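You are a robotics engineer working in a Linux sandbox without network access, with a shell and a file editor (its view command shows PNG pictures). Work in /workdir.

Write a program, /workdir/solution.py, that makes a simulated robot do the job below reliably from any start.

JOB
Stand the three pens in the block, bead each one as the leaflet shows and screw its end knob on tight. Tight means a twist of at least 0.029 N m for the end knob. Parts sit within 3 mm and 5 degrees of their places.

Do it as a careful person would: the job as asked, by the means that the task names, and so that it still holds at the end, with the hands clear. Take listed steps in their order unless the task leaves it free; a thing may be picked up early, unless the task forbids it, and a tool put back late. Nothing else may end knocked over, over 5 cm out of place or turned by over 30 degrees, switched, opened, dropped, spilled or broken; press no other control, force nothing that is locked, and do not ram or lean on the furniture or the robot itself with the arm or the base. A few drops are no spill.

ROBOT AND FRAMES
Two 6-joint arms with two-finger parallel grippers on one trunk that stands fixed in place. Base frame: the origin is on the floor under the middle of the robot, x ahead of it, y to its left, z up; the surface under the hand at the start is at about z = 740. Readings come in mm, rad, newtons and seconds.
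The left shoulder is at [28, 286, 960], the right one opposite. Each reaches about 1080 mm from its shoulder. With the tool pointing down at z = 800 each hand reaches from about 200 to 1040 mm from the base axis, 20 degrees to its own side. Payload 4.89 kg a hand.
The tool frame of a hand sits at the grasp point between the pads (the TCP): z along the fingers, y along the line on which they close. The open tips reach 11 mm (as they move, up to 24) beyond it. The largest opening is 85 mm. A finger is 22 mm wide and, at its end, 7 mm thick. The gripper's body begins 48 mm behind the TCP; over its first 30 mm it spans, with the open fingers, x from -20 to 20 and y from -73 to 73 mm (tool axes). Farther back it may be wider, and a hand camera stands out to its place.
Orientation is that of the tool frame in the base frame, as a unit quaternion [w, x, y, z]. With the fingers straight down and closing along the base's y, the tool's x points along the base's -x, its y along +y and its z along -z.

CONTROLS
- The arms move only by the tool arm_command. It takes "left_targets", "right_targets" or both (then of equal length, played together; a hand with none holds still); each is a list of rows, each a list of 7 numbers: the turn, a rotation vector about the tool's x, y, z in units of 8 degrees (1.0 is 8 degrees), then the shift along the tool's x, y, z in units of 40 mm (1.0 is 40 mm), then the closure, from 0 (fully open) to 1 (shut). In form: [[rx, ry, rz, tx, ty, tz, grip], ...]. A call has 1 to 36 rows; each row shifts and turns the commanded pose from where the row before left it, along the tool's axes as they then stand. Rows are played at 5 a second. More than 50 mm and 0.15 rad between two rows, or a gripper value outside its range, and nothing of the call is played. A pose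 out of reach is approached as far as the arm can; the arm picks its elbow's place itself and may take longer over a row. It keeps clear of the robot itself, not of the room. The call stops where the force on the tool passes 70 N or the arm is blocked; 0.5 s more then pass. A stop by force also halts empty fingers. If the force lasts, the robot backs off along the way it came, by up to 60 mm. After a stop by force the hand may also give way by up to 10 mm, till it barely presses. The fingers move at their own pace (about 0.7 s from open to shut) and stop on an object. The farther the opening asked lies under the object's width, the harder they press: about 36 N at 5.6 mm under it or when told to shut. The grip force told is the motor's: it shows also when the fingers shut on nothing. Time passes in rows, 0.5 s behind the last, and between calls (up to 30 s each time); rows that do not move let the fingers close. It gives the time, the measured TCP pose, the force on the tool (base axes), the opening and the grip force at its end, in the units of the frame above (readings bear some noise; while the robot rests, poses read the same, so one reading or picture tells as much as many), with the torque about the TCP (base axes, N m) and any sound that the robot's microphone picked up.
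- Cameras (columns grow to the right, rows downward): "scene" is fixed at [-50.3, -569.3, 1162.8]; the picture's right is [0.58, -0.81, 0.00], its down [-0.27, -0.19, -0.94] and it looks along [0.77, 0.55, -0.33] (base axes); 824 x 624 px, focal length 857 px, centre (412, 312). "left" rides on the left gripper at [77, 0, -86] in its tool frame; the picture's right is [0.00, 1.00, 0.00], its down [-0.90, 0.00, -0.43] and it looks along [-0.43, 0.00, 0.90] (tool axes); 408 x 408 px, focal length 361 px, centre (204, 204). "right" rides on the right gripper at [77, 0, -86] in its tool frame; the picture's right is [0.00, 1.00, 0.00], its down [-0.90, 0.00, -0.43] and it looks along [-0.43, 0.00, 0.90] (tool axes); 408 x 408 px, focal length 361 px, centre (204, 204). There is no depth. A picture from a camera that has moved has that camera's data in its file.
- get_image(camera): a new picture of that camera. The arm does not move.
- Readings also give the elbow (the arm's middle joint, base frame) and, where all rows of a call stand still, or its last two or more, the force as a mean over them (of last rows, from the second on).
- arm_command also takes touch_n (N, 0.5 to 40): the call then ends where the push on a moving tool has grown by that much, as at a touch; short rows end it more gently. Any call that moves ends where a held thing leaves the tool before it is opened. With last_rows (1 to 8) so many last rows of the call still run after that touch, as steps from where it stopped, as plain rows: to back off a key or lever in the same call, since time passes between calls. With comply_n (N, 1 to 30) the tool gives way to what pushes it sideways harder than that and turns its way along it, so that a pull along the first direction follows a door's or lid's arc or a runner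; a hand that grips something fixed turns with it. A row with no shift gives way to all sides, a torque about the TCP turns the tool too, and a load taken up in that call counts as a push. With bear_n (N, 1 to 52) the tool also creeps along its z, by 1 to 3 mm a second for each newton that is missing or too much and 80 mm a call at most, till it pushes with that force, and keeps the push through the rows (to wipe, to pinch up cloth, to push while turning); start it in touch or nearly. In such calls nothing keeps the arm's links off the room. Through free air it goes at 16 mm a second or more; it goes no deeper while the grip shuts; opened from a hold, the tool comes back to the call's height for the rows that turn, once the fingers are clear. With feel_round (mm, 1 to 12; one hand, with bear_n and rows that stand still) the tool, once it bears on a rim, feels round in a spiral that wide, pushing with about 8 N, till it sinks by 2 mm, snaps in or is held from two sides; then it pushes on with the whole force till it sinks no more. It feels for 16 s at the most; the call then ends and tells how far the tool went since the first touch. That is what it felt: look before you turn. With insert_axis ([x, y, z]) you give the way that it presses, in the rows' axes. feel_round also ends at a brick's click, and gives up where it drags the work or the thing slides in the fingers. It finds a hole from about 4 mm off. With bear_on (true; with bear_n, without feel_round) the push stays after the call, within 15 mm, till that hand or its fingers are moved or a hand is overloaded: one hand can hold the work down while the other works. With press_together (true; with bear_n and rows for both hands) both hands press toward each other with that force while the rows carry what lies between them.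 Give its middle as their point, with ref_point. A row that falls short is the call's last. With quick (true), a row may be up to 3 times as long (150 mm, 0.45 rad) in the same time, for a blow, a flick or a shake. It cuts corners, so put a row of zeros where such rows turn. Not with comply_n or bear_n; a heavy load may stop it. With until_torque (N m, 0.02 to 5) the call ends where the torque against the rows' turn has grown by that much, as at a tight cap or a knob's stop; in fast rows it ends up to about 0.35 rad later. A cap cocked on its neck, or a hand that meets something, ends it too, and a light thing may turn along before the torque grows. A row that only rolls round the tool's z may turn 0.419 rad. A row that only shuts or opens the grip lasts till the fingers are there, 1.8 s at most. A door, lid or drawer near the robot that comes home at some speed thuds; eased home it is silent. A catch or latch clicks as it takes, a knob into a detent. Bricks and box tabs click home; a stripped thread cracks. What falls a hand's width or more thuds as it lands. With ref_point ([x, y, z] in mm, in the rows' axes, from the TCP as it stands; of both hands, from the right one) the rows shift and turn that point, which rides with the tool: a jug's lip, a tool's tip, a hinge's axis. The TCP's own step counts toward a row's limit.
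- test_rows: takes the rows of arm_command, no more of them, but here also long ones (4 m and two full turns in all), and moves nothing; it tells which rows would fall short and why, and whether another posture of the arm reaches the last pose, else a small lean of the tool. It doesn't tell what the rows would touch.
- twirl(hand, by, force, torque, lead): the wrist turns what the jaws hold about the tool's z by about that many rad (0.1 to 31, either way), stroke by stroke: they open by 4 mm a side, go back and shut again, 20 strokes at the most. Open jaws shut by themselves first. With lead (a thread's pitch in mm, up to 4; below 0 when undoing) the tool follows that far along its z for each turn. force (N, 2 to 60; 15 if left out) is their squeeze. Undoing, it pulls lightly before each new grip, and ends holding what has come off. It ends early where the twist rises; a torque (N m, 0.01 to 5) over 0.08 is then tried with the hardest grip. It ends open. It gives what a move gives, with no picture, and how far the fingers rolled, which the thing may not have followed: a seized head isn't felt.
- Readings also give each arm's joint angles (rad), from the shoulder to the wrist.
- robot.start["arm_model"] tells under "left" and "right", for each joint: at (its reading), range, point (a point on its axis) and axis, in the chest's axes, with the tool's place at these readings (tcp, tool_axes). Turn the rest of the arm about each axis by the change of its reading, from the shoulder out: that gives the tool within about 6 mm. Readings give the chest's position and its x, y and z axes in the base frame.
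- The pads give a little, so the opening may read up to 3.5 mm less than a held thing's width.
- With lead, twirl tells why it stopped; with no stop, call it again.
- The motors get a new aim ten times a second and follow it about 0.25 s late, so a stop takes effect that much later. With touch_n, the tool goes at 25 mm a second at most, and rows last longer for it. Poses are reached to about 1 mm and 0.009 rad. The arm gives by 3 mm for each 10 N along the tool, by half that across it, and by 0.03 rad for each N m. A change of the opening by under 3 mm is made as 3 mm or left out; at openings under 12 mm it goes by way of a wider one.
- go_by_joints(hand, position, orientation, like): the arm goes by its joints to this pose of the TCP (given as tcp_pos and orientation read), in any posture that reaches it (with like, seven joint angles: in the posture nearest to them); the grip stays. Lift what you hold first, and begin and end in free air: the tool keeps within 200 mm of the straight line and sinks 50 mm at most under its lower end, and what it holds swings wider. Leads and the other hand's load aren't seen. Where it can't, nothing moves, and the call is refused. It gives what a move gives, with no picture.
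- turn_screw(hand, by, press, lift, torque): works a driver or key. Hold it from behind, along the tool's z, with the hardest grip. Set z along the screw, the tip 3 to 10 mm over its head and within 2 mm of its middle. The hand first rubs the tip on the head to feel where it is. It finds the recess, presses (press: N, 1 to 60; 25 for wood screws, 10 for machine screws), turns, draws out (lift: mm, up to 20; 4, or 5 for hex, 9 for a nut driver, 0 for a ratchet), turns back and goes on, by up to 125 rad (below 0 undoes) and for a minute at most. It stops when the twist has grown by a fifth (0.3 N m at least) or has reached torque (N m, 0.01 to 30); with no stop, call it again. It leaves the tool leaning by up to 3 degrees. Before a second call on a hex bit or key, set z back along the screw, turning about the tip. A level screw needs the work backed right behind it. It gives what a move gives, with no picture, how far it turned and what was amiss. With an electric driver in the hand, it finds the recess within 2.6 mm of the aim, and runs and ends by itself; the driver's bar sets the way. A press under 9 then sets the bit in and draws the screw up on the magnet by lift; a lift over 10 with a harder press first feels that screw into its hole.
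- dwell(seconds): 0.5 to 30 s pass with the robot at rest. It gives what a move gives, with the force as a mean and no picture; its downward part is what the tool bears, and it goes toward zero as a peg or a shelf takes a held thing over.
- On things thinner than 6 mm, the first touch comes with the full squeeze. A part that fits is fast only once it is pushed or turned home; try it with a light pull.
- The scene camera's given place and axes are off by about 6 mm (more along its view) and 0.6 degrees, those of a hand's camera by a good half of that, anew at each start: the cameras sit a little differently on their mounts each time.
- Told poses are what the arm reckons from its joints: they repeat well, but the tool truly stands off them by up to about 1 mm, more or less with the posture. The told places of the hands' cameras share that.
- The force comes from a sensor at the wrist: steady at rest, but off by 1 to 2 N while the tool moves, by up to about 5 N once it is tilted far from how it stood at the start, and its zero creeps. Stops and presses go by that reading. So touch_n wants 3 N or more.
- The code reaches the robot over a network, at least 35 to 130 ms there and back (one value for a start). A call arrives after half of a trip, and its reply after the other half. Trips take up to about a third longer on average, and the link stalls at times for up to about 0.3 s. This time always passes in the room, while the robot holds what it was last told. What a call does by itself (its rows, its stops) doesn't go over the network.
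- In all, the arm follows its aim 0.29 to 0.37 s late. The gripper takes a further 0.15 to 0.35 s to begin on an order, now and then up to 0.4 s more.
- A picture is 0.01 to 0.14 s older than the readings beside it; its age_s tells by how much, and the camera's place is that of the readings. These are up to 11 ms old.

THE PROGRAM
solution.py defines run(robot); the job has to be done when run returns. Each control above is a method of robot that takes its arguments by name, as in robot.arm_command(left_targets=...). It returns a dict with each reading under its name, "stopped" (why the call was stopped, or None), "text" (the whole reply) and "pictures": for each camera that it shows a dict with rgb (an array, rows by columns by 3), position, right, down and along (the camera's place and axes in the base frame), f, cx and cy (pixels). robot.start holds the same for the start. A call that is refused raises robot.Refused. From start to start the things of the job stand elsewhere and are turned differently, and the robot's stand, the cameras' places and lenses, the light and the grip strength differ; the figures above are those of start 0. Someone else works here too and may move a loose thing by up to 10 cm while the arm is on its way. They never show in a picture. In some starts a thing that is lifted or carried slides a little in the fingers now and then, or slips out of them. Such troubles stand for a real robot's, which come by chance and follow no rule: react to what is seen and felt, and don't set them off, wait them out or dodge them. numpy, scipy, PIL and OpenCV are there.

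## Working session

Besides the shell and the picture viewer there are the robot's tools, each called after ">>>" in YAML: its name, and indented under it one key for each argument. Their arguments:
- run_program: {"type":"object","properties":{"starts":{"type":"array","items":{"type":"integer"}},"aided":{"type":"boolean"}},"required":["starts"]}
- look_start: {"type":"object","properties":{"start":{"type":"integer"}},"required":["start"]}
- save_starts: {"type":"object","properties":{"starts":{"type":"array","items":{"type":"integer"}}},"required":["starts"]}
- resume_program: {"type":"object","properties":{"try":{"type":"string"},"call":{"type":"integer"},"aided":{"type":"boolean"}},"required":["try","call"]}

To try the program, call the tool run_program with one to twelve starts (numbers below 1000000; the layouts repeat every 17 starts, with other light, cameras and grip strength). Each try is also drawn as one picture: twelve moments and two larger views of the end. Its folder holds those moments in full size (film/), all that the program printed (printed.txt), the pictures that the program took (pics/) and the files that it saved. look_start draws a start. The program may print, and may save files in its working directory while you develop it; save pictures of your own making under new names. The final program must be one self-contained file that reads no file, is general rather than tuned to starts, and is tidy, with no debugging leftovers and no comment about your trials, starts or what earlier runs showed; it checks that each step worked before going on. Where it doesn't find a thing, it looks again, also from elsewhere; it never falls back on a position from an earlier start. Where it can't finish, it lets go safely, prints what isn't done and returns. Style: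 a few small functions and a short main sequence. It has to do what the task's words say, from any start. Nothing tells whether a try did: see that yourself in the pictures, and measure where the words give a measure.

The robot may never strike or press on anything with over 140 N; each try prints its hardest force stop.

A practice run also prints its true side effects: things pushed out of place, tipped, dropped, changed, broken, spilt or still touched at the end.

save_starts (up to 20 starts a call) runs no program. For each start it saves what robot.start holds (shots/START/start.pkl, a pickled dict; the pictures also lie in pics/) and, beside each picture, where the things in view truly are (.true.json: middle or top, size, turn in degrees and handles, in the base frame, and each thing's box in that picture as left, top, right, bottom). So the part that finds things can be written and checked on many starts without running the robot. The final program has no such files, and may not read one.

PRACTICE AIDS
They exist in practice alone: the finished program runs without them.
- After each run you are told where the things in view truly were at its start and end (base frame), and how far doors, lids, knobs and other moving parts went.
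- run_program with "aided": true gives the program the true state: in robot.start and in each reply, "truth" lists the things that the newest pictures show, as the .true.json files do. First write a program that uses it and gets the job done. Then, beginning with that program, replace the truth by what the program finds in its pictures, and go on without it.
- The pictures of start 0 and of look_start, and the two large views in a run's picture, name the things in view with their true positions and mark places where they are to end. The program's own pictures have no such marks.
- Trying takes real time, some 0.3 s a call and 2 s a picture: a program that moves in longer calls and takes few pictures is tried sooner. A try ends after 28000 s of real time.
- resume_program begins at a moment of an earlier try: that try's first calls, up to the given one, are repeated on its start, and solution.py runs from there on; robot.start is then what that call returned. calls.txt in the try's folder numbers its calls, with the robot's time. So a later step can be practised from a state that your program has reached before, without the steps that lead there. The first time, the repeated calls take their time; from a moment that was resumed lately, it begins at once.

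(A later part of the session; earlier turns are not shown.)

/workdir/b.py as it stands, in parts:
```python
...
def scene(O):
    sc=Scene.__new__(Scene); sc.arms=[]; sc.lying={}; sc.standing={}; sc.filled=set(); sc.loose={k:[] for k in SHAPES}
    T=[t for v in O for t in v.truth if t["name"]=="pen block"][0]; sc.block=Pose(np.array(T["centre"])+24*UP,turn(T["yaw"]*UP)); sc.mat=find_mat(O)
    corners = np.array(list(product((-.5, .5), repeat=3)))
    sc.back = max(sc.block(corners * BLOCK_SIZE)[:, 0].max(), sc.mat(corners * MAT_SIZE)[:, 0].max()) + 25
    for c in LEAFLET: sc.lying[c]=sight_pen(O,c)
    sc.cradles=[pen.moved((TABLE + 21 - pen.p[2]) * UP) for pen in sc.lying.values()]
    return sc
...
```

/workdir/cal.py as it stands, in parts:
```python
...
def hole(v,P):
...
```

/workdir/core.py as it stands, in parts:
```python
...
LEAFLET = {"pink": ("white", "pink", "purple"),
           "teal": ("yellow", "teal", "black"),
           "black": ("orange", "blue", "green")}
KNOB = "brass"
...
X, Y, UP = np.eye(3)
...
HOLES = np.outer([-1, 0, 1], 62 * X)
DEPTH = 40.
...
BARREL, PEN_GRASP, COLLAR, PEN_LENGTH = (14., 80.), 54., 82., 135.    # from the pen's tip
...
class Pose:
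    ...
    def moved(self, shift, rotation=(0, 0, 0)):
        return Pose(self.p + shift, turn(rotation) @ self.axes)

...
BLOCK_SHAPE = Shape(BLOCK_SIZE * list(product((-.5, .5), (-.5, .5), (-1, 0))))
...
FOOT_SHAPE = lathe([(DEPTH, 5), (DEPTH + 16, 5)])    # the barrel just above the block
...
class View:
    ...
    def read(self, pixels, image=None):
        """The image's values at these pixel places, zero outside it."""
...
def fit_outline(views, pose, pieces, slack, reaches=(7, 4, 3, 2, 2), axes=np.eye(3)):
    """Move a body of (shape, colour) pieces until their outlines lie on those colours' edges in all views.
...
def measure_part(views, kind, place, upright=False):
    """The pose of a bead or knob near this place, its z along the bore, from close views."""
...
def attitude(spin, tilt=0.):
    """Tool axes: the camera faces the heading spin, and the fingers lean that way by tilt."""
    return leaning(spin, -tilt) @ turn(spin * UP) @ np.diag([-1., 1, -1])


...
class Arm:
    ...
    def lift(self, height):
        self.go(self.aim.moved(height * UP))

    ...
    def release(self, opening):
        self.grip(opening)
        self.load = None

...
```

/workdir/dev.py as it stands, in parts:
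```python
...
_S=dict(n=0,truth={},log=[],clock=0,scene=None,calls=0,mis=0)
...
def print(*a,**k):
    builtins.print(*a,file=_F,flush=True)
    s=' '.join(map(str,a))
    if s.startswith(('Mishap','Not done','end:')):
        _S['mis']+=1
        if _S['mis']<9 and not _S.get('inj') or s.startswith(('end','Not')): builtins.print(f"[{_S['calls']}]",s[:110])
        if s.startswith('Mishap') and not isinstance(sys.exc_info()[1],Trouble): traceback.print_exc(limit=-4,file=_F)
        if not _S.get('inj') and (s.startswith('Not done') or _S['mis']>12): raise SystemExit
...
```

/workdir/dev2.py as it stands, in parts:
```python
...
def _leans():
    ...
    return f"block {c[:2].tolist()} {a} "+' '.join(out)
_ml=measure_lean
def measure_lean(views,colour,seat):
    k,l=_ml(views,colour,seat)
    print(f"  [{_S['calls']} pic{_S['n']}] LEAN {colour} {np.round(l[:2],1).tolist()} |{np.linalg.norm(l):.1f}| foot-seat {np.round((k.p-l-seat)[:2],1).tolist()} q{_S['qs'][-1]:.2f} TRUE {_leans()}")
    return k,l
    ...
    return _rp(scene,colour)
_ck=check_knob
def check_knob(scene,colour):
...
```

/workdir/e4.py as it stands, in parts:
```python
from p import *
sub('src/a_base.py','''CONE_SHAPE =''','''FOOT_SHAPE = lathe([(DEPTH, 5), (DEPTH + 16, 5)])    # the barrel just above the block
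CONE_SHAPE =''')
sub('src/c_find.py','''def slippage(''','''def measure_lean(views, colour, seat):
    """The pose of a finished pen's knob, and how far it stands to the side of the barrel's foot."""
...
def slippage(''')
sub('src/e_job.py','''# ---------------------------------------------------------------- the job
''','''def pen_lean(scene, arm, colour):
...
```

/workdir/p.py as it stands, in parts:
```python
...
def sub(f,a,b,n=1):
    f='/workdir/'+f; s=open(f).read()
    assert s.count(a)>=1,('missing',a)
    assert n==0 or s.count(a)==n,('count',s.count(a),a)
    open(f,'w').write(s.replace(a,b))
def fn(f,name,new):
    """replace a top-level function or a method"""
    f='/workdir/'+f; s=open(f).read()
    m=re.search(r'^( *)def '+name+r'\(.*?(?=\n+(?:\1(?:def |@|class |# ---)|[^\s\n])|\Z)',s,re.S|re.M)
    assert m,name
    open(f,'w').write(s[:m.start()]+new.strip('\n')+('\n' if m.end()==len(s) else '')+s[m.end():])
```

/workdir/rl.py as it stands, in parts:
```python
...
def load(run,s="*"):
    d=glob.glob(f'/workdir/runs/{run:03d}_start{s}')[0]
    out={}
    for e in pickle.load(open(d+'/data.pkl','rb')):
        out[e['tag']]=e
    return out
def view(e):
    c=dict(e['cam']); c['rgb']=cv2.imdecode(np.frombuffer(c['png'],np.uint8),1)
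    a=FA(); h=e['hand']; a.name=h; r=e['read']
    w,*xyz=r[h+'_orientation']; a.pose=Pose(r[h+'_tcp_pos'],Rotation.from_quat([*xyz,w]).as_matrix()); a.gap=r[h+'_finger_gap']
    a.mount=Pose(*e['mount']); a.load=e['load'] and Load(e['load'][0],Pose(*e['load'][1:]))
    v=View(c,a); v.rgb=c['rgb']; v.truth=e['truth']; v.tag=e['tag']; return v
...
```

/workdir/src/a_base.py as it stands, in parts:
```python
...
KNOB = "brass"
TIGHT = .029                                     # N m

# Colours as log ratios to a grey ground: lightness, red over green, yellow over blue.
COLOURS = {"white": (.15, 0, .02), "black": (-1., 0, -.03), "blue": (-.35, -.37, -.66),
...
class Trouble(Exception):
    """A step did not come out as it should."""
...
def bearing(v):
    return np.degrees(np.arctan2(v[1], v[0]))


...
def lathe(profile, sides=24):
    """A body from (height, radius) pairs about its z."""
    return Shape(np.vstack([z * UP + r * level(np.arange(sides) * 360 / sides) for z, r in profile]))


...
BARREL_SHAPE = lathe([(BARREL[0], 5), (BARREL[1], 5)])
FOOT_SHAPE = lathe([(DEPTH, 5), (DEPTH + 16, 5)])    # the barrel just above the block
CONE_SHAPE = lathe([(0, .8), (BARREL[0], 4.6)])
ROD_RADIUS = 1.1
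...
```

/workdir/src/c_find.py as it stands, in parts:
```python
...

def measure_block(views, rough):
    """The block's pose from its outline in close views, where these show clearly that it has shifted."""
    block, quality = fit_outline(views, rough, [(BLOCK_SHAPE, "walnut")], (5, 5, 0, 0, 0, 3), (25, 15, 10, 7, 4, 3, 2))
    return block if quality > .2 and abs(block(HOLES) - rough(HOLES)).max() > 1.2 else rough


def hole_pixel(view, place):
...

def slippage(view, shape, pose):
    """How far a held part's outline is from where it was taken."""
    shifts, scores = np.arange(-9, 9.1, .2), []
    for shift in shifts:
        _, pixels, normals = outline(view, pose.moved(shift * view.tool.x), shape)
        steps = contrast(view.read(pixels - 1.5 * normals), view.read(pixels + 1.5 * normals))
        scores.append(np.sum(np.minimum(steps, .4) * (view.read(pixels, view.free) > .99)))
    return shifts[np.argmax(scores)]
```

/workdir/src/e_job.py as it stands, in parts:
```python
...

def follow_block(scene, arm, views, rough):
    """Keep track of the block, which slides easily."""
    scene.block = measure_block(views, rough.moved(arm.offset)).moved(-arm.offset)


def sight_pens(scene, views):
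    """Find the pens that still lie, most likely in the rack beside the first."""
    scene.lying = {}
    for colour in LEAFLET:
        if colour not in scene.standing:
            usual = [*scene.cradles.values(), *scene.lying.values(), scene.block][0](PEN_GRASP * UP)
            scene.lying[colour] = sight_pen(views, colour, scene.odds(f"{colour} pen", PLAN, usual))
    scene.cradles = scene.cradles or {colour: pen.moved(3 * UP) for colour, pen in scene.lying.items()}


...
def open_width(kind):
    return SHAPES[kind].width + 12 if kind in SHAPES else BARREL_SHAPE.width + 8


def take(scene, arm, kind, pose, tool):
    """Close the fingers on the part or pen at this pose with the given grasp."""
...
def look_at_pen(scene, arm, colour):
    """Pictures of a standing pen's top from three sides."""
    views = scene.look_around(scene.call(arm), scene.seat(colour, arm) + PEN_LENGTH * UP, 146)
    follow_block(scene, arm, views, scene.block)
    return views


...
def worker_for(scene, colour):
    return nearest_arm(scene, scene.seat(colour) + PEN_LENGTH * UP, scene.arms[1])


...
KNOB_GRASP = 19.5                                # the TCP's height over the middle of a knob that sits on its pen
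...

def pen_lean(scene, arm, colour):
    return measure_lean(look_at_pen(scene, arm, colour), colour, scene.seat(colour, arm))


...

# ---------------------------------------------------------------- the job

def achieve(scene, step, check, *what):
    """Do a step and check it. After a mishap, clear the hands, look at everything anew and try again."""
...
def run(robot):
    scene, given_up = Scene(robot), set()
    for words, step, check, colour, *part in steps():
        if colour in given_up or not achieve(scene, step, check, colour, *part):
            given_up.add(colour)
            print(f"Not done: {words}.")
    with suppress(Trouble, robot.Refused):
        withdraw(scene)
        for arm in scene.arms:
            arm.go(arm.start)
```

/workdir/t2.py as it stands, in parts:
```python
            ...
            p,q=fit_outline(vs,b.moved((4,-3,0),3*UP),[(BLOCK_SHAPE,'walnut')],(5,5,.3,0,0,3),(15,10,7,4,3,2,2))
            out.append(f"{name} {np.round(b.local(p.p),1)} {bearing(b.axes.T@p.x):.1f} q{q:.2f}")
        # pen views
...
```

```bash
cd /workdir && cat rl.py p.py mk.py; for s in 104 105 106 108 111 112; do echo == $s; grep -E "LEAN|AFTER SCREW|SAVED|Mishap|Not done" runs/032_start$s/log.txt | cut -c1-210 | head -30; done
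```

```text
import pickle,cv2,numpy as np,glob
from core import *
class FA: pass
def load(run,s="*"):
    d=glob.glob(f'/workdir/runs/{run:03d}_start{s}')[0]
    out={}
    for e in pickle.load(open(d+'/data.pkl','rb')):
        out[e['tag']]=e
    return out
def view(e):
    c=dict(e['cam']); c['rgb']=cv2.imdecode(np.frombuffer(c['png'],np.uint8),1)
    a=FA(); h=e['hand']; a.name=h; r=e['read']
    w,*xyz=r[h+'_orientation']; a.pose=Pose(r[h+'_tcp_pos'],Rotation.from_quat([*xyz,w]).as_matrix()); a.gap=r[h+'_finger_gap']
    a.mount=Pose(*e['mount']); a.load=e['load'] and Load(e['load'][0],Pose(*e['load'][1:]))
    v=View(c,a); v.rgb=c['rgb']; v.truth=e['truth']; v.tag=e['tag']; return v
def sheet(ims,cols,path):
    h,w=ims[0].shape[:2]; rows=(len(ims)+cols-1)//cols
    S=np.zeros((rows*h,cols*w,3),np.uint8)
    for k,im in enumerate(ims): S[k//cols*h:k//cols*h+h,k%cols*w:k%cols*w+w]=im
    cv2.imwrite(path,S[...,::-1])
def crop(v,c,r,z,pts=()):
    c=np.array(c,float); M=np.array([[z,0,z*(r-c[0])],[0,z,z*(r-c[1])]])
    im=cv2.warpAffine(v.rgb,M,(int(2*r*z),)*2,flags=cv2.INTER_CUBIC)
    for p in pts: cv2.circle(im,tuple(np.round(z*(p-c+r)).astype(int)),1,(255,0,0),-1)
    cv2.putText(im,str(v.tag),(3,14),0,.5,(255,255,0),1)
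    return im
import re,sys
def sub(f,a,b,n=1):
    f='/workdir/'+f; s=open(f).read()
    assert s.count(a)>=1,('missing',a)
    assert n==0 or s.count(a)==n,('count',s.count(a),a)
    open(f,'w').write(s.replace(a,b))
def fn(f,name,new):
    """replace a top-level function or a method"""
    f='/workdir/'+f; s=open(f).read()
    m=re.search(r'^( *)def '+name+r'\(.*?(?=\n+(?:\1(?:def |@|class |# ---)|[^\s\n])|\Z)',s,re.S|re.M)
    assert m,name
    open(f,'w').write(s[:m.start()]+new.strip('\n')+('\n' if m.end()==len(s) else '')+s[m.end():])
import glob,sys
s=''.join(open(f).read() for f in sorted(glob.glob('/workdir/src/[a-y]_*.py')))
open('/workdir/core.py','w').write(s)
if len(sys.argv)>1:
    open('/workdir/solution.py','w').write(s+''.join('\n\n'+open(f).read() for f in sys.argv[1:] if f!='final'))
== 104
  AFTER SCREW pink block [553.0, 67.0] 40.0 [-0.5, -2.1]T1
  AFTER SCREW teal block [554.0, 67.0] 40.0 [-1.0, -2.0]T1 [-1.5, -2.1]T2
  AFTER SCREW black block [554.0, 67.0] 40.0 [-0.5, -1.9]T1 [-1.0, -2.0]T1 [-1.5, -2.1]T2
SAVED at call 737
  [743 pic192] LEAN pink [0.2, -2.3] |2.3| foot-seat [-0.2, -1.1] q0.44 TRUE block [554.0, 67.0] 40.0 [-0.5, -1.9]T1 [-1.0, -2.0]T1 [-1.5, -2.1]T2
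  [756 pic196] LEAN pink [0.2, -2.4] |2.4| foot-seat [-0.3, -1.0] q0.45 TRUE block [554.0, 67.0] 40.0 [-0.5, -1.9]T1 [-1.0, -2.0]T1 [-1.5, -2.1]T2
Mishap: the pink pen leans
  [766 pic199] LEAN pink [0.1, -2.5] |2.5| foot-seat [-0.3, -1.1] q0.47 TRUE block [554.0, 67.0] 40.0 [-0.5, -1.9]T1 [-1.0, -2.0]T1 [-1.5, -2.1]T2
  [799 pic213] LEAN pink [0.1, -2.5] |2.5| foot-seat [-0.2, -0.9] q0.52 TRUE block [554.0, 67.0] 40.0 [-0.5, -1.9]T1 [-1.0, -2.0]T1 [-1.5, -2.1]T2
  [812 pic217] LEAN pink [-0.2, -0.6] |0.6| foot-seat [0.4, -0.3] q0.52 TRUE block [554.0, 67.0] 40.0 [-0.5, -1.9]T1 [-1.0, -2.0]T1 [-0.5, -0.1]T1
  [818 pic220] LEAN teal [0.3, -2.0] |2.1| foot-seat [-0.1, -0.9] q0.43 TRUE block [554.0, 67.0] 40.0 [-0.5, -1.9]T1 [-1.0, -2.0]T1 [-0.5, -0.1]T1
  [831 pic224] LEAN teal [-0.1, -1.6] |1.6| foot-seat [-0.3, -0.7] q0.47 TRUE block [554.0, 67.0] 40.0 [-0.5, -1.9]T1 [-1.0, -1.0]T1 [-0.5, -0.1]T0
  [837 pic227] LEAN black [-1.0, -2.0] |2.2| foot-seat [0.8, -0.6] q0.34 TRUE block [554.0, 67.0] 40.0 [-0.5, -1.9]T1 [-1.0, -1.0]T1 [-0.5, -0.1]T0
  [851 pic231] LEAN black [-0.8, -1.7] |1.9| foot-seat [0.4, -0.6] q0.31 TRUE block [554.0, 67.0] 40.0 [-0.5, -1.9]T1 [-1.0, -2.0]T1 [-0.5, -0.1]T0
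Mishap: the black pen leans
  [862 pic234] LEAN black [-0.6, -1.5] |1.6| foot-seat [0.2, -0.8] q0.29 TRUE block [554.0, 67.0] 40.0 [-0.5, -1.9]T1 [-1.0, -2.0]T1 [-0.5, -0.1]T0
== 105
Mishap: the teal part does not go onto the teal pen
Mishap: the blue part does not go onto the black pen
Mishap: the left arm stopped in row 9 (left hand): the held thing left the tool; the commanded pose is now the measured one
Mishap: the left arm stopped in row 16 (left hand): the held thing left the tool; the commanded pose is now the measured one
  AFTER SCREW pink block [833.0, 110.0] 96.0 [-0.5, -0.3]T0
  AFTER SCREW teal block [833.0, 110.0] 96.0 [-0.5, -0.3]T0 [-1.0, -2.0]T1
  AFTER SCREW black block [833.0, 110.0] 96.0 [-0.5, -0.3]T0 [-0.5, 0.3]T0 [0.0, -2.0]T1
SAVED at call 1106
  [1112 pic293] LEAN pink [0.2, 0.0] |0.2| foot-seat [-0.2, -0.5] q0.49 TRUE block [833.0, 110.0] 96.0 [-0.5, -0.3]T0 [-0.5, 0.3]T0 [0.0, -2.0]T1
  [1118 pic296] LEAN pink [0.4, -0.1] |0.4| foot-seat [-0.3, -0.5] q0.48 TRUE block [833.0, 110.0] 96.0 [-0.5, -0.3]T0 [-0.5, 0.3]T0 [0.0, -2.0]T1
  [1124 pic299] LEAN teal [0.9, -0.9] |1.3| foot-seat [-0.2, -0.7] q0.42 TRUE block [833.0, 110.0] 96.0 [-0.5, -0.3]T0 [-0.5, 0.3]T0 [0.0, -2.0]T1
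  [1137 pic303] LEAN teal [-0.1, -1.0] |1.0| foot-seat [-0.7, -0.6] q0.39 TRUE block [833.0, 110.0] 96.0 [-0.5, -0.3]T0 [-1.5, 0.3]T0 [-1.0, -2.0]T1
  [1143 pic306] LEAN black [-0.6, 0.4] |0.7| foot-seat [0.4, -0.4] q0.27 TRUE block [833.0, 110.0] 96.0 [-0.5, -0.3]T0 [-1.5, 0.3]T0 [-1.0, -2.0]T1
  [1149 pic309] LEAN black [-0.5, 0.1] |0.5| foot-seat [0.2, -0.0] q0.34 TRUE block [833.0, 110.0] 96.0 [-0.5, -0.3]T0 [-1.5, 0.3]T0 [-1.0, -2.0]T1
== 106
  AFTER SCREW pink block [668.0, 79.0] -82.0 [-0.4, -0.4]T0
  AFTER SCREW teal block [668.0, 78.0] -82.0 [0.0, 1.0]T0 [-0.4, 0.6]T0
  AFTER SCREW black block [668.0, 78.0] -82.0 [0.4, 0.4]T0 [0.0, 0.0]T0 [-0.4, 0.6]T0
SAVED at call 794
  [800 pic203] LEAN pink [-0.3, 0.6] |0.7| foot-seat [-0.3, -0.1] q0.45 TRUE block [668.0, 78.0] -82.0 [0.4, 0.4]T0 [0.0, 0.0]T0 [-0.4, 0.6]T0
  [806 pic206] LEAN pink [-0.3, 0.6] |0.6| foot-seat [-0.6, -0.1] q0.49 TRUE block [668.0, 78.0] -82.0 [0.4, 0.4]T0 [0.0, 0.0]T0 [-0.4, 0.6]T0
  [812 pic209] LEAN teal [0.1, 0.3] |0.4| foot-seat [-0.6, -0.0] q0.48 TRUE block [668.0, 78.0] -82.0 [0.4, 0.4]T0 [0.0, 0.0]T0 [-0.4, 0.6]T0
  [818 pic212] LEAN teal [0.1, 0.2] |0.3| foot-seat [-0.6, 0.0] q0.55 TRUE block [668.0, 78.0] -82.0 [0.4, 0.4]T0 [0.0, 0.0]T0 [-0.4, 0.6]T0
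  [824 pic215] LEAN black [-0.9, -0.2] |0.9| foot-seat [0.0, 0.0] q0.23 TRUE block [668.0, 78.0] -82.0 [0.4, 0.4]T0 [0.0, 0.0]T0 [-0.4, 0.6]T0
  [830 pic218] LEAN black [-0.2, 0.1] |0.2| foot-seat [-0.7, -0.3] q0.28 TRUE block [668.0, 78.0] -82.0 [0.4, 0.4]T0 [0.0, 0.0]T0 [-0.4, 0.6]T0
== 108
  AFTER SCREW pink block [623.0, 8.0] -58.0 [-2.1, 0.4]T1
Mishap: the fingers did not close on the brass
  AFTER SCREW teal block [623.0, 8.0] -58.0 [1.0, -2.0]T1 [-2.1, 1.4]T1
  AFTER SCREW black block [623.0, 8.0] -58.0 [1.0, -1.0]T1 [-2.1, 1.4]T1 [0.1, -0.4]T0
SAVED at call 824
  [830 pic219] LEAN pink [-2.0, 1.2] |2.3| foot-seat [-1.0, -0.1] q0.46 TRUE block [623.0, 8.0] -58.0 [1.0, -1.0]T1 [-2.1, 1.4]T1 [0.1, -0.4]T0
  [843 pic223] LEAN pink [0.1, -1.4] |1.4| foot-seat [-0.8, -0.6] q0.48 TRUE block [623.0, 8.0] -58.0 [1.0, -1.0]T1 [-0.1, -1.6]T1 [1.1, -1.4]T1
  [849 pic226] LEAN teal [1.0, -1.3] |1.7| foot-seat [-0.7, -0.9] q0.48 TRUE block [623.0, 8.0] -58.0 [1.0, -1.0]T1 [-0.1, -1.6]T1 [1.1, -1.4]T1
  [862 pic230] LEAN teal [0.2, 0.9] |0.9| foot-seat [-0.8, -0.3] q0.52 TRUE block [623.0, 8.0] -58.0 [0.0, 1.0]T0 [-0.1, -1.6]T1 [1.1, -1.4]T1
  [868 pic233] LEAN black [0.6, -1.5] |1.6| foot-seat [-1.0, -1.2] q0.30 TRUE block [623.0, 8.0] -58.0 [0.0, 1.0]T0 [-0.1, -1.6]T1 [1.1, -1.4]T1
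  [881 pic237] LEAN black [-0.8, 0.0] |0.8| foot-seat [-0.7, -0.4] q0.25 TRUE block [623.0, 8.0] -58.0 [1.0, 1.0]T0 [-0.1, -1.6]T1 [0.1, 0.6]T0
== 111
Mishap: the pink part does not go onto the pink pen
  AFTER SCREW pink block [663.0, -29.0] 180.0 [1.0, -2.0]T0
  AFTER SCREW teal block [664.0, -29.0] 180.0 [1.0, -2.0]T0 [0.0, 0.0]T0
  AFTER SCREW black block [664.0, -29.0] 180.0 [-2.0, -2.0]T1 [0.0, 0.0]T0 [0.0, -1.0]T0
SAVED at call 864
  [870 pic221] LEAN pink [-1.5, -0.7] |1.7| foot-seat [-0.8, -0.1] q0.47 TRUE block [664.0, -29.0] 180.0 [-2.0, -2.0]T1 [0.0, 0.0]T0 [0.0, -1.0]T0
  [884 pic225] LEAN pink [0.4, -0.6] |0.7| foot-seat [-0.1, -0.2] q0.50 TRUE block [664.0, -29.0] 180.0 [0.0, -2.0]T0 [0.0, 0.0]T0 [-1.0, -2.0]T1
  [890 pic228] LEAN teal [-0.1, 0.7] |0.7| foot-seat [-0.4, 0.2] q0.52 TRUE block [664.0, -29.0] 180.0 [0.0, -2.0]T0 [0.0, 0.0]T0 [-1.0, -2.0]T1
  [896 pic231] LEAN teal [-0.0, 0.9] |0.9| foot-seat [-0.4, 0.0] q0.52 TRUE block [664.0, -29.0] 180.0 [0.0, -2.0]T0 [0.0, 0.0]T0 [-1.0, -2.0]T1
  [902 pic234] LEAN black [-3.4, -3.3] |4.7| foot-seat [2.7, 1.4] q0.30 TRUE block [664.0, -29.0] 180.0 [0.0, -2.0]T0 [0.0, 0.0]T0 [-1.0, -2.0]T1
  [915 pic238] LEAN black [2.4, 1.2] |2.7| foot-seat [0.0, 0.0] q0.22 TRUE block [664.0, -29.0] 180.0 [0.0, -2.0]T0 [0.0, 0.0]T0 [3.0, 1.0]T2
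Mishap: the black pen leans
  [925 pic241] LEAN black [3.3, 1.1] |3.5| foot-seat [-0.7, 0.0] q0.26 TRUE block [664.0, -29.0] 180.0 [0.0, -2.0]T0 [0.0, 0.0]T0 [3.0, 1.0]T2
  [961 pic257] LEAN black [2.8, 0.5] |2.8| foot-seat [-0.2, 0.7] q0.32 TRUE block [664.0, -29.0] 180.0 [0.0, -2.0]T0 [0.0, 0.0]T0 [3.0, 1.0]T2
  [974 pic261] LEAN black [0.3, -1.2] |1.2| foot-seat [-0.4, -0.0] q0.27 TRUE block [664.0, -29.0] 180.0 [0.0, -2.0]T0 [0.0, 0.0]T0 [0.0, -1.0]T1
== 112
  AFTER SCREW pink block [608.0, -74.0] 38.0 [0.9, 0.2]T0
  AFTER SCREW teal block [609.0, -74.0] 38.0 [-0.1, 1.2]T0 [-4.0, 1.0]T2
  AFTER SCREW black block [609.0, -74.0] 38.0 [-1.1, 0.2]T0 [-1.9, 1.8]T1 [-4.0, 1.0]T2
SAVED at call 739
  [745 pic195] LEAN pink [0.4, 0.0] |0.4| foot-seat [0.5, 0.5] q0.61 TRUE block [609.0, -74.0] 38.0 [-1.1, 0.2]T0 [-1.9, 1.8]T1 [-4.0, 1.0]T2
  [751 pic198] LEAN pink [0.3, 0.2] |0.4| foot-seat [0.4, 0.5] q0.60 TRUE block [609.0, -74.0] 38.0 [-1.1, 0.2]T0 [-1.9, 1.8]T1 [-4.0, 1.0]T2
  [757 pic201] LEAN teal [-2.3, 0.6] |2.4| foot-seat [-0.3, 0.1] q0.46 TRUE block [609.0, -74.0] 38.0 [-1.1, 0.2]T0 [-1.9, 1.8]T1 [-4.0, 1.0]T2
  [770 pic205] LEAN teal [-1.9, 0.5] |2.0| foot-seat [-0.2, 0.3] q0.46 TRUE block [609.0, -74.0] 38.0 [-1.1, 0.2]T0 [-1.9, 1.8]T1 [-3.0, 1.0]T1
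Mishap: the teal pen leans
  [781 pic208] LEAN teal [-2.0, 0.4] |2.0| foot-seat [-0.2, 0.3] q0.53 TRUE block [609.0, -74.0] 38.0 [-1.1, 0.2]T0 [-1.9, 1.8]T1 [-3.0, 1.0]T1
  [815 pic222] LEAN teal [-1.8, 0.4] |1.8| foot-seat [-0.4, 0.3] q0.47 TRUE block [609.0, -74.0] 38.0 [-1.1, 0.2]T0 [-1.9, 1.8]T1 [-3.0, 1.0]T1
  [828 pic226] LEAN teal [-2.0, 0.4] |2.0| foot-seat [0.0, 0.4] q0.53 TRUE block [609.0, -74.0] 38.0 [-1.1, 0.2]T0 [-2.9, 1.8]T1 [-3.0, 1.0]T1
Mishap: the teal pen leans
  [837 pic229] LEAN teal [-1.9, 0.5] |1.9| foot-seat [-0.2, 0.3] q0.46 TRUE block [609.0, -74.0] 38.0 [-1.1, 0.2]T0 [-2.9, 1.8]T1 [-3.0, 1.0]T1
  [875 pic245] LEAN teal [-1.9, 0.4] |1.9| foot-seat [-0.0, 0.4] q0.51 TRUE block [609.0, -74.0] 38.0 [-1.1, 0.2]T0 [-2.9, 1.8]T1 [-3.0, 1.0]T1
  [888 pic249] LEAN teal [-1.2, -0.4] |1.2| foot-seat [0.1, 0.1] q0.48 TRUE block [609.0, -74.0] 38.0 [-1.1, 0.2]T0 [-2.9, 1.8]T1 [-2.0, -1.0]T1
  [894 pic252] LEAN black [-1.2, 1.6] |2.0| foot-seat [0.0, 0.0] q0.24 TRUE block [609.0, -74.0] 38.0 [-1.1, 0.2]T0 [-2.9, 1.8]T1 [-2.0, -1.0]T1
  [907 pic256] LEAN black [-1.1, 1.7] |2.1| foot-seat [0.0, 0.0] q0.24 TRUE block [609.0, -74.0] 38.0 [-1.1, 0.2]T0 [-1.9, 0.8]T1 [-3.0, 1.0]T1
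Mishap: the black pen leans
  [916 pic259] LEAN black [-1.1, 1.4] |1.8| foot-seat [0.0, 0.0] q0.18 TRUE block [609.0, -74.0] 38.0 [-1.1, 0.2]T0 [-1.9, 0.8]T1 [-3.0, 1.0]T1
  [948 pic273] LEAN black [-1.2, 1.7] |2.0| foot-seat [0.0, 0.0] q0.22 TRUE block [609.0, -74.0] 38.0 [-1.1, 0.2]T0 [-1.9, 0.8]T1 [-3.0, 1.0]T1
  [961 pic277] LEAN black [-1.1, 1.4] |1.8| foot-seat [0.0, 0.0] q0.24 TRUE block [609.0, -74.0] 38.0 [-1.1, 0.2]T0 [-1.9, 0.8]T1 [-3.0, 1.0]T1
Mishap: the black pen leans
  [972 pic280] LEAN black [-0.9, 1.6] |1.8| foot-seat [0.0, 0.0] q0.24 TRUE block [609.0, -74.0] 38.0 [-1.1, 0.2]T0 [-1.9, 0.8]T1 [-3.0, 1.0]T1
  [1005 pic294] LEAN black [-1.0, 1.6] |1.8| foot-seat [0.0, 0.0] q0.19 TRUE block [609.0, -74.0] 38.0 [-1.1, 0.2]T0 [-1.9, 0.8]T1 [-3.0, 1.0]T1
  [1018 pic298] LEAN black [-1.1, 1.5] |1.8| foot-seat [0.0, 0.0] q0.17 TRUE block [609.0, -74.0] 38.0 [-1.1, 0.2]T0 [-1.9, 0.8]T1 [-3.0, 1.0]T1
Mishap: the black pen leans
  [1028 pic301] LEAN black [-1.0, 1.4] |1.7| foot-seat [0.0, 0.0] q0.20 TRUE block [609.0, -74.0] 38.0 [-1.1, 0.2]T0 [-1.9, 0.8]T1 [-3.0, 1.0]T1
  [1064 pic317] LEAN black [-1.2, 1.5] |1.9| foot-seat [0.0, 0.0] q0.22 TRUE block [609.0, -74.0] 38.0 [-1.1, 0.2]T0 [-1.9, 0.8]T1 [-3.0, 1.0]T1
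  [1077 pic321] LEAN black [1.1, 2.8] |3.0| foot-seat [0.0, 0.0] q0.18 TRUE block [609.0, -74.0] 38.0 [-1.1, 0.2]T0 [0.1, 2.8]T1 [-3.0, 1.0]T1
```

```bash
cd /workdir && cat > t30.py <<'E'
from rl import *
import re
for s in (104,105,106,108,111,112):
    L=load(32,s); st=pickle.load(open(f'runs/032_start{s}/scene.pkl','rb'))
    off={'left':st['arms'][0][2],'right':st['arms'][1][2]}
    print('==',s)
    for line in open(f'runs/032_start{s}/log.txt'):
        m=re.search(r'pic(\d+)\] LEAN (\w+)',line)
        if not m: continue
        n,colour=int(m[1]),m[2]
        ks=[k for k in (n-3,n-2,n-1)]
        if not all(k in L for k in ks): continue
        V=[view(L[k]) for k in ks]
        rough=Pose(*st['block']).moved(off[V[0].arm.name])
        blk,q=fit_outline(V, rough, [(BLOCK_SHAPE, "walnut")], (5, 5, 0, 0, 0, 3), (25, 15, 10, 7, 4, 3, 2))
        h=HOLES[list(LEAFLET).index(colour)]-DEPTH*UP
        seat,fresh=rough(h),blk(h)
        try: knob=measure_part(V,KNOB,seat+PEN_LENGTH*UP,upright=True)
        except Trouble as e: print(n,e); continue
        foot,fq=fit_outline(V, Pose(seat), [(FOOT_SHAPE, colour)], (1.5, 1.5, .5, 0, 0, 0), (5, 4, 3, 2, 2))
        r=lambda v: np.round(v[:2],1).tolist()
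        print(n,colour,'k-foot',r(knob.p-foot.p),f'fq{fq:.2f}','| k-seat',r(knob.p-seat),'| k-fresh',r(knob.p-fresh),f'q{q:.2f}','| foot-fresh',r(foot.p-fresh))
E
python t30.py
```

```text
== 104
192 the brass part is not where it seemed to be
196 pink k-foot [-0.0, -2.4] fq0.53 | k-seat [-0.0, -3.1] | k-fresh [-5.3, -6.8] q0.25 | foot-fresh [-5.2, -4.4]
199 pink k-foot [0.1, -2.4] fq0.50 | k-seat [-0.2, -3.4] | k-fresh [-0.7, -3.3] q0.32 | foot-fresh [-0.8, -0.8]
213 pink k-foot [0.1, -2.3] fq0.51 | k-seat [-0.2, -3.5] | k-fresh [-0.7, -3.3] q0.42 | foot-fresh [-0.8, -1.0]
217 pink k-foot [-0.0, -0.4] fq0.51 | k-seat [0.3, -1.0] | k-fresh [-4.9, -4.3] q0.27 | foot-fresh [-4.8, -3.9]
220 teal k-foot [0.1, -2.2] fq0.48 | k-seat [0.2, -2.8] | k-fresh [-0.5, -2.5] q0.34 | foot-fresh [-0.6, -0.2]
224 teal k-foot [0.1, -1.8] fq0.50 | k-seat [-0.2, -2.4] | k-fresh [-0.8, -1.9] q0.42 | foot-fresh [-0.9, -0.2]
227 black k-foot [-0.4, -3.6] fq0.22 | k-seat [-0.4, -2.4] | k-fresh [-1.0, -2.0] q0.33 | foot-fresh [-0.6, 1.6]
231 black k-foot [-0.7, -1.9] fq0.37 | k-seat [-0.4, -2.3] | k-fresh [-1.0, -1.8] q0.36 | foot-fresh [-0.2, 0.1]
234 black k-foot [-0.5, -1.6] fq0.31 | k-seat [-0.3, -2.3] | k-fresh [0.2, -1.4] q0.18 | foot-fresh [0.7, 0.2]
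== 105
293 the brass part is not where it seemed to be
296 pink k-foot [0.3, -0.1] fq0.47 | k-seat [0.1, -0.5] | k-fresh [-0.1, -0.7] q0.37 | foot-fresh [-0.4, -0.6]
299 teal k-foot [0.8, -0.9] fq0.52 | k-seat [0.6, -1.6] | k-fresh [-0.0, -1.7] q0.44 | foot-fresh [-0.8, -0.8]
303 teal k-foot [-0.1, -0.9] fq0.43 | k-seat [-0.4, -1.8] | k-fresh [-0.8, -1.7] q0.44 | foot-fresh [-0.7, -0.8]
306 the brass part is not where it seemed to be
309 black k-foot [-0.4, 0.2] fq0.33 | k-seat [-0.2, 0.1] | k-fresh [-0.7, 0.1] q0.32 | foot-fresh [-0.3, -0.0]
== 106
203 the brass part is not where it seemed to be
206 pink k-foot [-0.3, 0.6] fq0.48 | k-seat [0.6, 0.1] | k-fresh [-0.7, 0.5] q0.30 | foot-fresh [-0.4, -0.1]
209 teal k-foot [0.2, 0.5] fq0.47 | k-seat [0.6, -0.4] | k-fresh [-0.3, 0.1] q0.33 | foot-fresh [-0.5, -0.4]
212 teal k-foot [0.1, 0.2] fq0.55 | k-seat [0.6, -0.3] | k-fresh [0.1, 0.0] q0.34 | foot-fresh [0.1, -0.2]
215 black k-foot [-3.0, -2.1] fq0.36 | k-seat [-0.0, -0.8] | k-fresh [-0.3, -0.5] q0.31 | foot-fresh [2.7, 1.5]
218 black k-foot [-0.0, -0.0] fq0.27 | k-seat [0.0, -0.8] | k-fresh [-0.3, -0.4] q0.26 | foot-fresh [-0.3, -0.4]
== 108
219 the brass part is not where it seemed to be
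223 pink k-foot [0.2, -1.6] fq0.52 | k-seat [0.1, -2.6] | k-fresh [-0.9, -2.2] q0.40 | foot-fresh [-1.2, -0.6]
226 teal k-foot [1.0, -1.2] fq0.39 | k-seat [1.5, -2.5] | k-fresh [0.5, -2.2] q0.36 | foot-fresh [-0.5, -1.0]
230 teal k-foot [0.3, 0.9] fq0.53 | k-seat [0.6, 0.0] | k-fresh [-0.3, 0.3] q0.45 | foot-fresh [-0.6, -0.6]
233 black k-foot [0.1, -5.0] fq0.26 | k-seat [1.1, -3.1] | k-fresh [0.4, -2.6] q0.33 | foot-fresh [0.3, 2.4]
237 black k-foot [-0.8, -0.1] fq0.22 | k-seat [-0.0, -0.8] | k-fresh [-0.6, -0.5] q0.32 | foot-fresh [0.2, -0.3]
== 111
221 the brass part is not where it seemed to be
225 pink k-foot [0.5, -0.6] fq0.48 | k-seat [0.1, -1.0] | k-fresh [0.3, -0.6] q0.31 | foot-fresh [-0.2, 0.0]
228 the brass part is not where it seemed to be
231 teal k-foot [-0.1, 0.8] fq0.54 | k-seat [-0.4, 0.9] | k-fresh [-0.4, 0.9] q0.38 | foot-fresh [-0.3, 0.1]
234 the brass part is not where it seemed to be
238 black k-foot [2.8, 1.6] fq0.32 | k-seat [2.4, 1.4] | k-fresh [-1.4, 1.2] q0.26 | foot-fresh [-4.2, -0.4]
241 black k-foot [3.4, 1.0] fq0.25 | k-seat [2.5, 1.1] | k-fresh [2.5, 1.2] q0.36 | foot-fresh [-0.9, 0.2]
257 black k-foot [3.2, 0.8] fq0.35 | k-seat [2.7, 1.2] | k-fresh [2.7, 1.2] q0.43 | foot-fresh [-0.5, 0.4]
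261 black k-foot [-0.0, -1.1] fq0.34 | k-seat [-0.1, -1.2] | k-fresh [-0.1, -1.3] q0.35 | foot-fresh [-0.1, -0.2]
== 112
277 black k-foot [-1.1, 0.8] fq0.25 | k-seat [-0.9, 1.7] | k-fresh [-1.0, 1.9] q0.19 | foot-fresh [0.1, 1.2]
280 black k-foot [-1.3, 1.1] fq0.21 | k-seat [-0.9, 1.4] | k-fresh [-1.5, 1.1] q0.24 | foot-fresh [-0.2, -0.0]
294 black k-foot [-1.1, 0.7] fq0.33 | k-seat [-1.0, 1.6] | k-fresh [-1.7, 1.6] q0.26 | foot-fresh [-0.6, 0.8]
298 black k-foot [-1.6, 1.2] fq0.21 | k-seat [-1.0, 1.5] | k-fresh [-1.4, 1.3] q0.21 | foot-fresh [0.2, 0.1]
301 black k-foot [-1.1, 0.3] fq0.18 | k-seat [-1.1, 1.4] | k-fresh [-1.9, 1.2] q0.29 | foot-fresh [-0.8, 0.9]
317 black k-foot [-1.4, 0.8] fq0.34 | k-seat [-1.1, 1.6] | k-fresh [-1.9, 1.7] q0.34 | foot-fresh [-0.5, 0.9]
321 black k-foot [0.4, 3.8] fq0.22 | k-seat [1.0, 2.8] | k-fresh [0.3, 2.9] q0.30 | foot-fresh [-0.1, -0.9]
324 black k-foot [1.3, 1.4] fq0.22 | k-seat [0.9, 2.8] | k-fresh [0.5, 2.4] q0.23 | foot-fresh [-0.7, 1.0]
338 black k-foot [0.8, 1.4] fq0.27 | k-seat [1.1, 2.9] | k-fresh [0.3, 2.9] q0.28 | foot-fresh [-0.5, 1.4]
342 black k-foot [0.8, -0.4] fq0.28 | k-seat [1.3, 0.3] | k-fresh [0.4, 0.6] q0.29 | foot-fresh [-0.3, 1.0]
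```

```bash
cd /workdir && sed -i 's/(n-3,n-2,n-1)/(n-2,n-1,n)/' t30.py && python t30.py
```

```text
== 104
192 pink k-foot [0.2, -2.3] fq0.44 | k-seat [-0.1, -3.4] | k-fresh [-0.4, -3.6] q0.35 | foot-fresh [-0.6, -1.3]
196 pink k-foot [0.2, -2.4] fq0.45 | k-seat [-0.0, -3.4] | k-fresh [-0.4, -3.6] q0.28 | foot-fresh [-0.6, -1.2]
199 pink k-foot [0.1, -2.5] fq0.47 | k-seat [-0.2, -3.6] | k-fresh [-0.8, -3.1] q0.36 | foot-fresh [-1.0, -0.6]
213 pink k-foot [0.1, -2.5] fq0.52 | k-seat [-0.2, -3.4] | k-fresh [-0.5, -3.5] q0.36 | foot-fresh [-0.6, -1.1]
217 pink k-foot [-0.2, -0.6] fq0.52 | k-seat [0.2, -0.9] | k-fresh [-0.5, -0.9] q0.30 | foot-fresh [-0.3, -0.3]
220 teal k-foot [0.3, -2.0] fq0.43 | k-seat [0.1, -2.9] | k-fresh [-0.4, -2.5] q0.34 | foot-fresh [-0.7, -0.5]
224 teal k-foot [-0.1, -1.6] fq0.47 | k-seat [-0.4, -2.3] | k-fresh [-0.8, -1.8] q0.39 | foot-fresh [-0.7, -0.2]
227 black k-foot [-1.0, -2.0] fq0.34 | k-seat [-0.3, -2.6] | k-fresh [-1.1, -2.0] q0.33 | foot-fresh [-0.1, -0.0]
231 black k-foot [-0.8, -1.7] fq0.31 | k-seat [-0.4, -2.3] | k-fresh [-0.8, -1.9] q0.30 | foot-fresh [-0.0, -0.1]
234 black k-foot [-0.6, -1.5] fq0.29 | k-seat [-0.4, -2.3] | k-fresh [-0.3, -2.4] q0.24 | foot-fresh [0.3, -0.9]
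== 105
293 pink k-foot [0.2, 0.0] fq0.49 | k-seat [0.1, -0.5] | k-fresh [-0.0, -0.6] q0.37 | foot-fresh [-0.3, -0.7]
296 pink k-foot [0.4, -0.1] fq0.48 | k-seat [0.1, -0.6] | k-fresh [-0.0, -0.7] q0.36 | foot-fresh [-0.5, -0.6]
299 teal k-foot [0.9, -0.9] fq0.42 | k-seat [0.7, -1.6] | k-fresh [-0.0, -1.7] q0.43 | foot-fresh [-1.0, -0.7]
303 teal k-foot [-0.1, -1.0] fq0.39 | k-seat [-0.7, -1.7] | k-fresh [-1.2, -1.8] q0.41 | foot-fresh [-1.1, -0.8]
306 black k-foot [-0.6, 0.4] fq0.27 | k-seat [-0.2, 0.0] | k-fresh [-0.7, 0.2] q0.34 | foot-fresh [-0.2, -0.2]
309 black k-foot [-0.5, 0.1] fq0.34 | k-seat [-0.3, 0.1] | k-fresh [-0.6, 0.1] q0.32 | foot-fresh [-0.1, 0.1]
== 106
203 pink k-foot [-0.3, 0.6] fq0.46 | k-seat [0.8, -0.0] | k-fresh [-0.6, 0.5] q0.31 | foot-fresh [-0.3, -0.1]
206 pink k-foot [-0.3, 0.6] fq0.49 | k-seat [0.5, -0.1] | k-fresh [-0.8, 0.4] q0.31 | foot-fresh [-0.6, -0.2]
209 teal k-foot [0.1, 0.3] fq0.48 | k-seat [0.7, -0.3] | k-fresh [-0.2, 0.0] q0.33 | foot-fresh [-0.2, -0.3]
212 teal k-foot [0.1, 0.2] fq0.54 | k-seat [0.7, -0.3] | k-fresh [0.1, -0.0] q0.35 | foot-fresh [0.0, -0.2]
215 black k-foot [-0.1, -0.0] fq0.27 | k-seat [0.0, -0.8] | k-fresh [-0.2, -0.5] q0.26 | foot-fresh [-0.1, -0.5]
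218 black k-foot [-0.1, 0.0] fq0.30 | k-seat [-0.1, -0.8] | k-fresh [-0.3, -0.5] q0.27 | foot-fresh [-0.2, -0.5]
== 108
219 pink k-foot [-2.0, 1.2] fq0.47 | k-seat [-2.2, 0.5] | k-fresh [-3.0, 1.1] q0.33 | foot-fresh [-1.0, -0.1]
223 pink k-foot [0.1, -1.4] fq0.48 | k-seat [0.2, -2.5] | k-fresh [-0.5, -1.8] q0.34 | foot-fresh [-0.6, -0.5]
226 teal k-foot [1.0, -1.3] fq0.48 | k-seat [1.4, -2.6] | k-fresh [0.7, -2.2] q0.35 | foot-fresh [-0.3, -0.9]
230 teal k-foot [0.2, 0.8] fq0.53 | k-seat [0.6, 0.1] | k-fresh [-0.2, 0.6] q0.36 | foot-fresh [-0.4, -0.2]
233 black k-foot [0.6, -1.5] fq0.29 | k-seat [1.0, -3.1] | k-fresh [0.6, -2.6] q0.31 | foot-fresh [0.0, -1.1]
237 black k-foot [-0.7, 0.0] fq0.25 | k-seat [-0.1, -0.6] | k-fresh [-0.3, -0.3] q0.28 | foot-fresh [0.5, -0.3]
== 111
221 pink k-foot [-1.5, -0.7] fq0.47 | k-seat [-2.3, -0.7] | k-fresh [-2.1, -1.0] q0.32 | foot-fresh [-0.6, -0.3]
225 pink k-foot [0.4, -0.6] fq0.50 | k-seat [0.3, -0.8] | k-fresh [0.5, -0.9] q0.34 | foot-fresh [0.1, -0.3]
228 teal k-foot [-0.1, 0.7] fq0.52 | k-seat [-0.5, 0.9] | k-fresh [-0.4, 0.9] q0.35 | foot-fresh [-0.3, 0.2]
231 teal k-foot [-0.0, 0.9] fq0.52 | k-seat [-0.4, 0.9] | k-fresh [-0.5, 0.8] q0.36 | foot-fresh [-0.4, -0.1]
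234 black k-foot [-3.4, -3.3] fq0.30 | k-seat [-0.7, -1.9] | k-fresh [-0.9, -1.7] q0.29 | foot-fresh [2.6, 1.6]
238 black k-foot [2.9, 1.8] fq0.22 | k-seat [2.4, 1.2] | k-fresh [2.5, 1.3] q0.31 | foot-fresh [-0.4, -0.5]
241 black k-foot [3.3, 1.1] fq0.26 | k-seat [2.5, 1.2] | k-fresh [2.5, 1.3] q0.37 | foot-fresh [-0.7, 0.2]
257 black k-foot [2.8, 0.5] fq0.32 | k-seat [2.6, 1.2] | k-fresh [2.5, 1.2] q0.38 | foot-fresh [-0.2, 0.7]
261 black k-foot [0.3, -1.2] fq0.27 | k-seat [-0.2, -1.2] | k-fresh [-0.3, -1.3] q0.32 | foot-fresh [-0.6, -0.2]
== 112
277 black k-foot [-1.1, 0.6] fq0.24 | k-seat [-1.1, 1.4] | k-fresh [-1.5, 1.4] q0.22 | foot-fresh [-0.4, 0.8]
280 black k-foot [-1.6, 1.7] fq0.24 | k-seat [-0.9, 1.6] | k-fresh [-1.6, 1.2] q0.26 | foot-fresh [0.0, -0.6]
294 black k-foot [-1.0, 0.8] fq0.19 | k-seat [-1.0, 1.6] | k-fresh [-1.6, 1.4] q0.28 | foot-fresh [-0.6, 0.6]
298 black k-foot [-1.0, 0.7] fq0.17 | k-seat [-1.1, 1.5] | k-fresh [-1.5, 1.0] q0.24 | foot-fresh [-0.5, 0.3]
301 black k-foot [-1.0, 0.5] fq0.20 | k-seat [-1.0, 1.4] | k-fresh [-1.7, 1.3] q0.25 | foot-fresh [-0.7, 0.8]
317 black k-foot [-1.1, 0.5] fq0.22 | k-seat [-1.2, 1.5] | k-fresh [-1.6, 1.5] q0.30 | foot-fresh [-0.6, 0.9]
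321 black k-foot [1.3, 2.1] fq0.18 | k-seat [1.1, 2.8] | k-fresh [0.4, 2.6] q0.27 | foot-fresh [-0.9, 0.5]
324 black k-foot [1.2, 1.6] fq0.25 | k-seat [0.9, 2.8] | k-fresh [0.5, 2.3] q0.24 | foot-fresh [-0.7, 0.7]
338 black k-foot [1.2, 1.1] fq0.23 | k-seat [1.1, 2.9] | k-fresh [0.6, 2.3] q0.26 | foot-fresh [-0.7, 1.2]
342 black k-foot [0.3, -0.3] fq0.26 | k-seat [1.2, 0.0] | k-fresh [0.7, -0.3] q0.25 | foot-fresh [0.4, -0.1]
```

```bash
cd /workdir && cat > e1.py <<'E'
from p import *
import re
sub('src/a_base.py','FOOT_SHAPE = lathe([(DEPTH, 5), (DEPTH + 16, 5)])    # the barrel just above the block\n','')
sub('src/a_base.py','TIGHT = .029                                     # N m\n','TIGHT = .029                                     # N m\nTOLERANCE = 3.                                   # how far a part may sit from its place\n')
s=open('src/c_find.py').read()
a=s.index('def measure_lean'); b=s.index('def slippage')
open('src/c_find.py','w').write(s[:a]+s[b:])
fn('src/c_find.py','measure_block','''
def measure_block(views, rough):
    """The block's pose from its outline in close views, where these show it clearly."""
    block, quality = fit_outline(views, rough, [(BLOCK_SHAPE, "walnut")], (5, 5, 0, 0, 0, 3), (25, 15, 10, 7, 4, 3, 2))
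    return block if quality > .2 else rough
''')
fn('src/e_job.py','follow_block','''
def follow_block(scene, arm, views, rough, least=1.2):
    """Keep track of the block, which slides easily, where its holes have shifted by more than the least that counts."""
    block = measure_block(views, rough.moved(arm.offset)).moved(-arm.offset)
    scene.block = block if abs(block(HOLES) - rough(HOLES)).max() > least else rough
''')
s=open('src/e_job.py').read()
a=s.index('def pen_lean'); b=s.index('# ---------------------------------------------------------------- the job')
s=s[:a]+'''# ---------------------------------------------------------------- righting

def pen_lean(scene, arm, colour):
    """The pose of a finished pen's knob, and how far that stands to the side of the pen's hole."""
    views = look_at_pen(scene, arm, colour)
    follow_block(scene, arm, views, scene.block, least=0)
    place = scene.seat(colour, arm) + PEN_LENGTH * UP
    knob = measure_part(views, KNOB, place, upright=True)
    return knob, (knob.p - place) * (1, 1, 0)


def right_pen(scene, colour):
    """If a pen leans in its hole, close the fingers on its knob right over the hole. Tells whether it leaned."""
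    arm = worker_for(scene, colour)
    knob, lean = pen_lean(scene, arm, colour)
    if leans := np.linalg.norm(lean) > .75 * TOLERANCE:
        outward = arm.outward(knob.p)
        axes = attitude(outward + (bearing(lean) - outward) % 180 - 90)
        take(scene, arm, KNOB, knob, Pose(knob.p - lean + KNOB_GRASP * UP, axes))
        arm.release(open_width(KNOB))
        arm.lift(30)
    return leans


def right_pens(scene):
    """Go over the finished pens until none leans, since righting one may shake the others."""
    for _ in range(4):
        if not any([right_pen(scene, colour) for colour in sorted(scene.tight)]):
            return


def check_upright(scene):
    for colour in sorted(scene.tight):
        if np.linalg.norm(pen_lean(scene, worker_for(scene, colour), colour)[1]) > TOLERANCE:
            raise Trouble(f"the {colour} pen leans")


'''+s[b:]
s=s.replace('''    for colour in LEAFLET:
        yield f"set the {colour} pen upright", right_pen, check_upright, colour
''','')
s=s.replace('''            print(f"Not done: {words}.")
''','''            print(f"Not done: {words}.")
    if scene.tight and not achieve(scene, right_pens, check_upright):
        print("Not done: set the pens upright.")
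''')
open('src/e_job.py','w').write(s)
s=open('dev2.py').read()
a=s.index('_ml=measure_lean'); b=s.index('_ck=check_knob')
s=s[:a]+'''_pl=pen_lean
def pen_lean(scene,arm,colour):
    k,l=_pl(scene,arm,colour)
    print(f"  [{_S['calls']} pic{_S['n']}] LEAN {colour} {np.round(l[:2],1).tolist()} |{np.linalg.norm(l):.1f}| z{k.p[2]:.1f} TRUE {_leans()}")
    return k,l
'''+s[b:]
open('dev2.py','w').write(s)
E
python e1.py && python mk.py dev.py dev2.py && python -c "import solution" && awk 'length>120{print FILENAME": "FNR}' src/*.py; tail -45 src/e_job.py; grep -n "measure_block\|follow_block" dev.py
```

```text
# ---------------------------------------------------------------- the job

def achieve(scene, step, check, *what):
    """Do a step and check it. After a mishap, clear the hands, look at everything anew and try again."""
    for round_ in range(10):
        try:
            if round_:
                withdraw(scene)
                with suppress(Trouble):
                    check(scene, *what)
                    return True
            if round_ or not scene.cradles:
                survey(scene)
            step(scene, *what)
            check(scene, *what)
            return True
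        except Exception as mishap:
            scene.mishaps += 1
            print(f"Mishap: {mishap}")
    return False


def steps():
    """The job in the leaflet's order, as (words, step, check, pen colour, ...)."""
    for colour in LEAFLET:
        yield f"stand the {colour} pen in the block", stand_pen, check_pen, colour
    for layer, (colour, beads) in product(range(3), LEAFLET.items()):
        yield f"thread the {beads[layer]} bead on the {colour} pen", thread_part, check_part, colour, beads[layer]
    for colour in LEAFLET:
        yield f"put a knob on the {colour} pen", thread_part, check_part, colour, KNOB
        yield f"screw the {colour} pen's knob tight", screw_knob, check_knob, colour


def run(robot):
    scene, given_up = Scene(robot), set()
    for words, step, check, colour, *part in steps():
        if colour in given_up or not achieve(scene, step, check, colour, *part):
            given_up.add(colour)
            print(f"Not done: {words}.")
    if scene.tight and not achieve(scene, right_pens, check_upright):
        print("Not done: set the pens upright.")
    with suppress(Trouble, robot.Refused):
        withdraw(scene)
        for arm in scene.arms:
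            arm.go(arm.start)
57:for _n in('measure_part','measure_pen','measure_rod','find_block','find_mat','heart_side','measure_block','trace_block','barrel_shows','pen_slide','sight_pen','part_shows','peck','slippage','check_grip','barrel_hold'): _wrap(_n)
```

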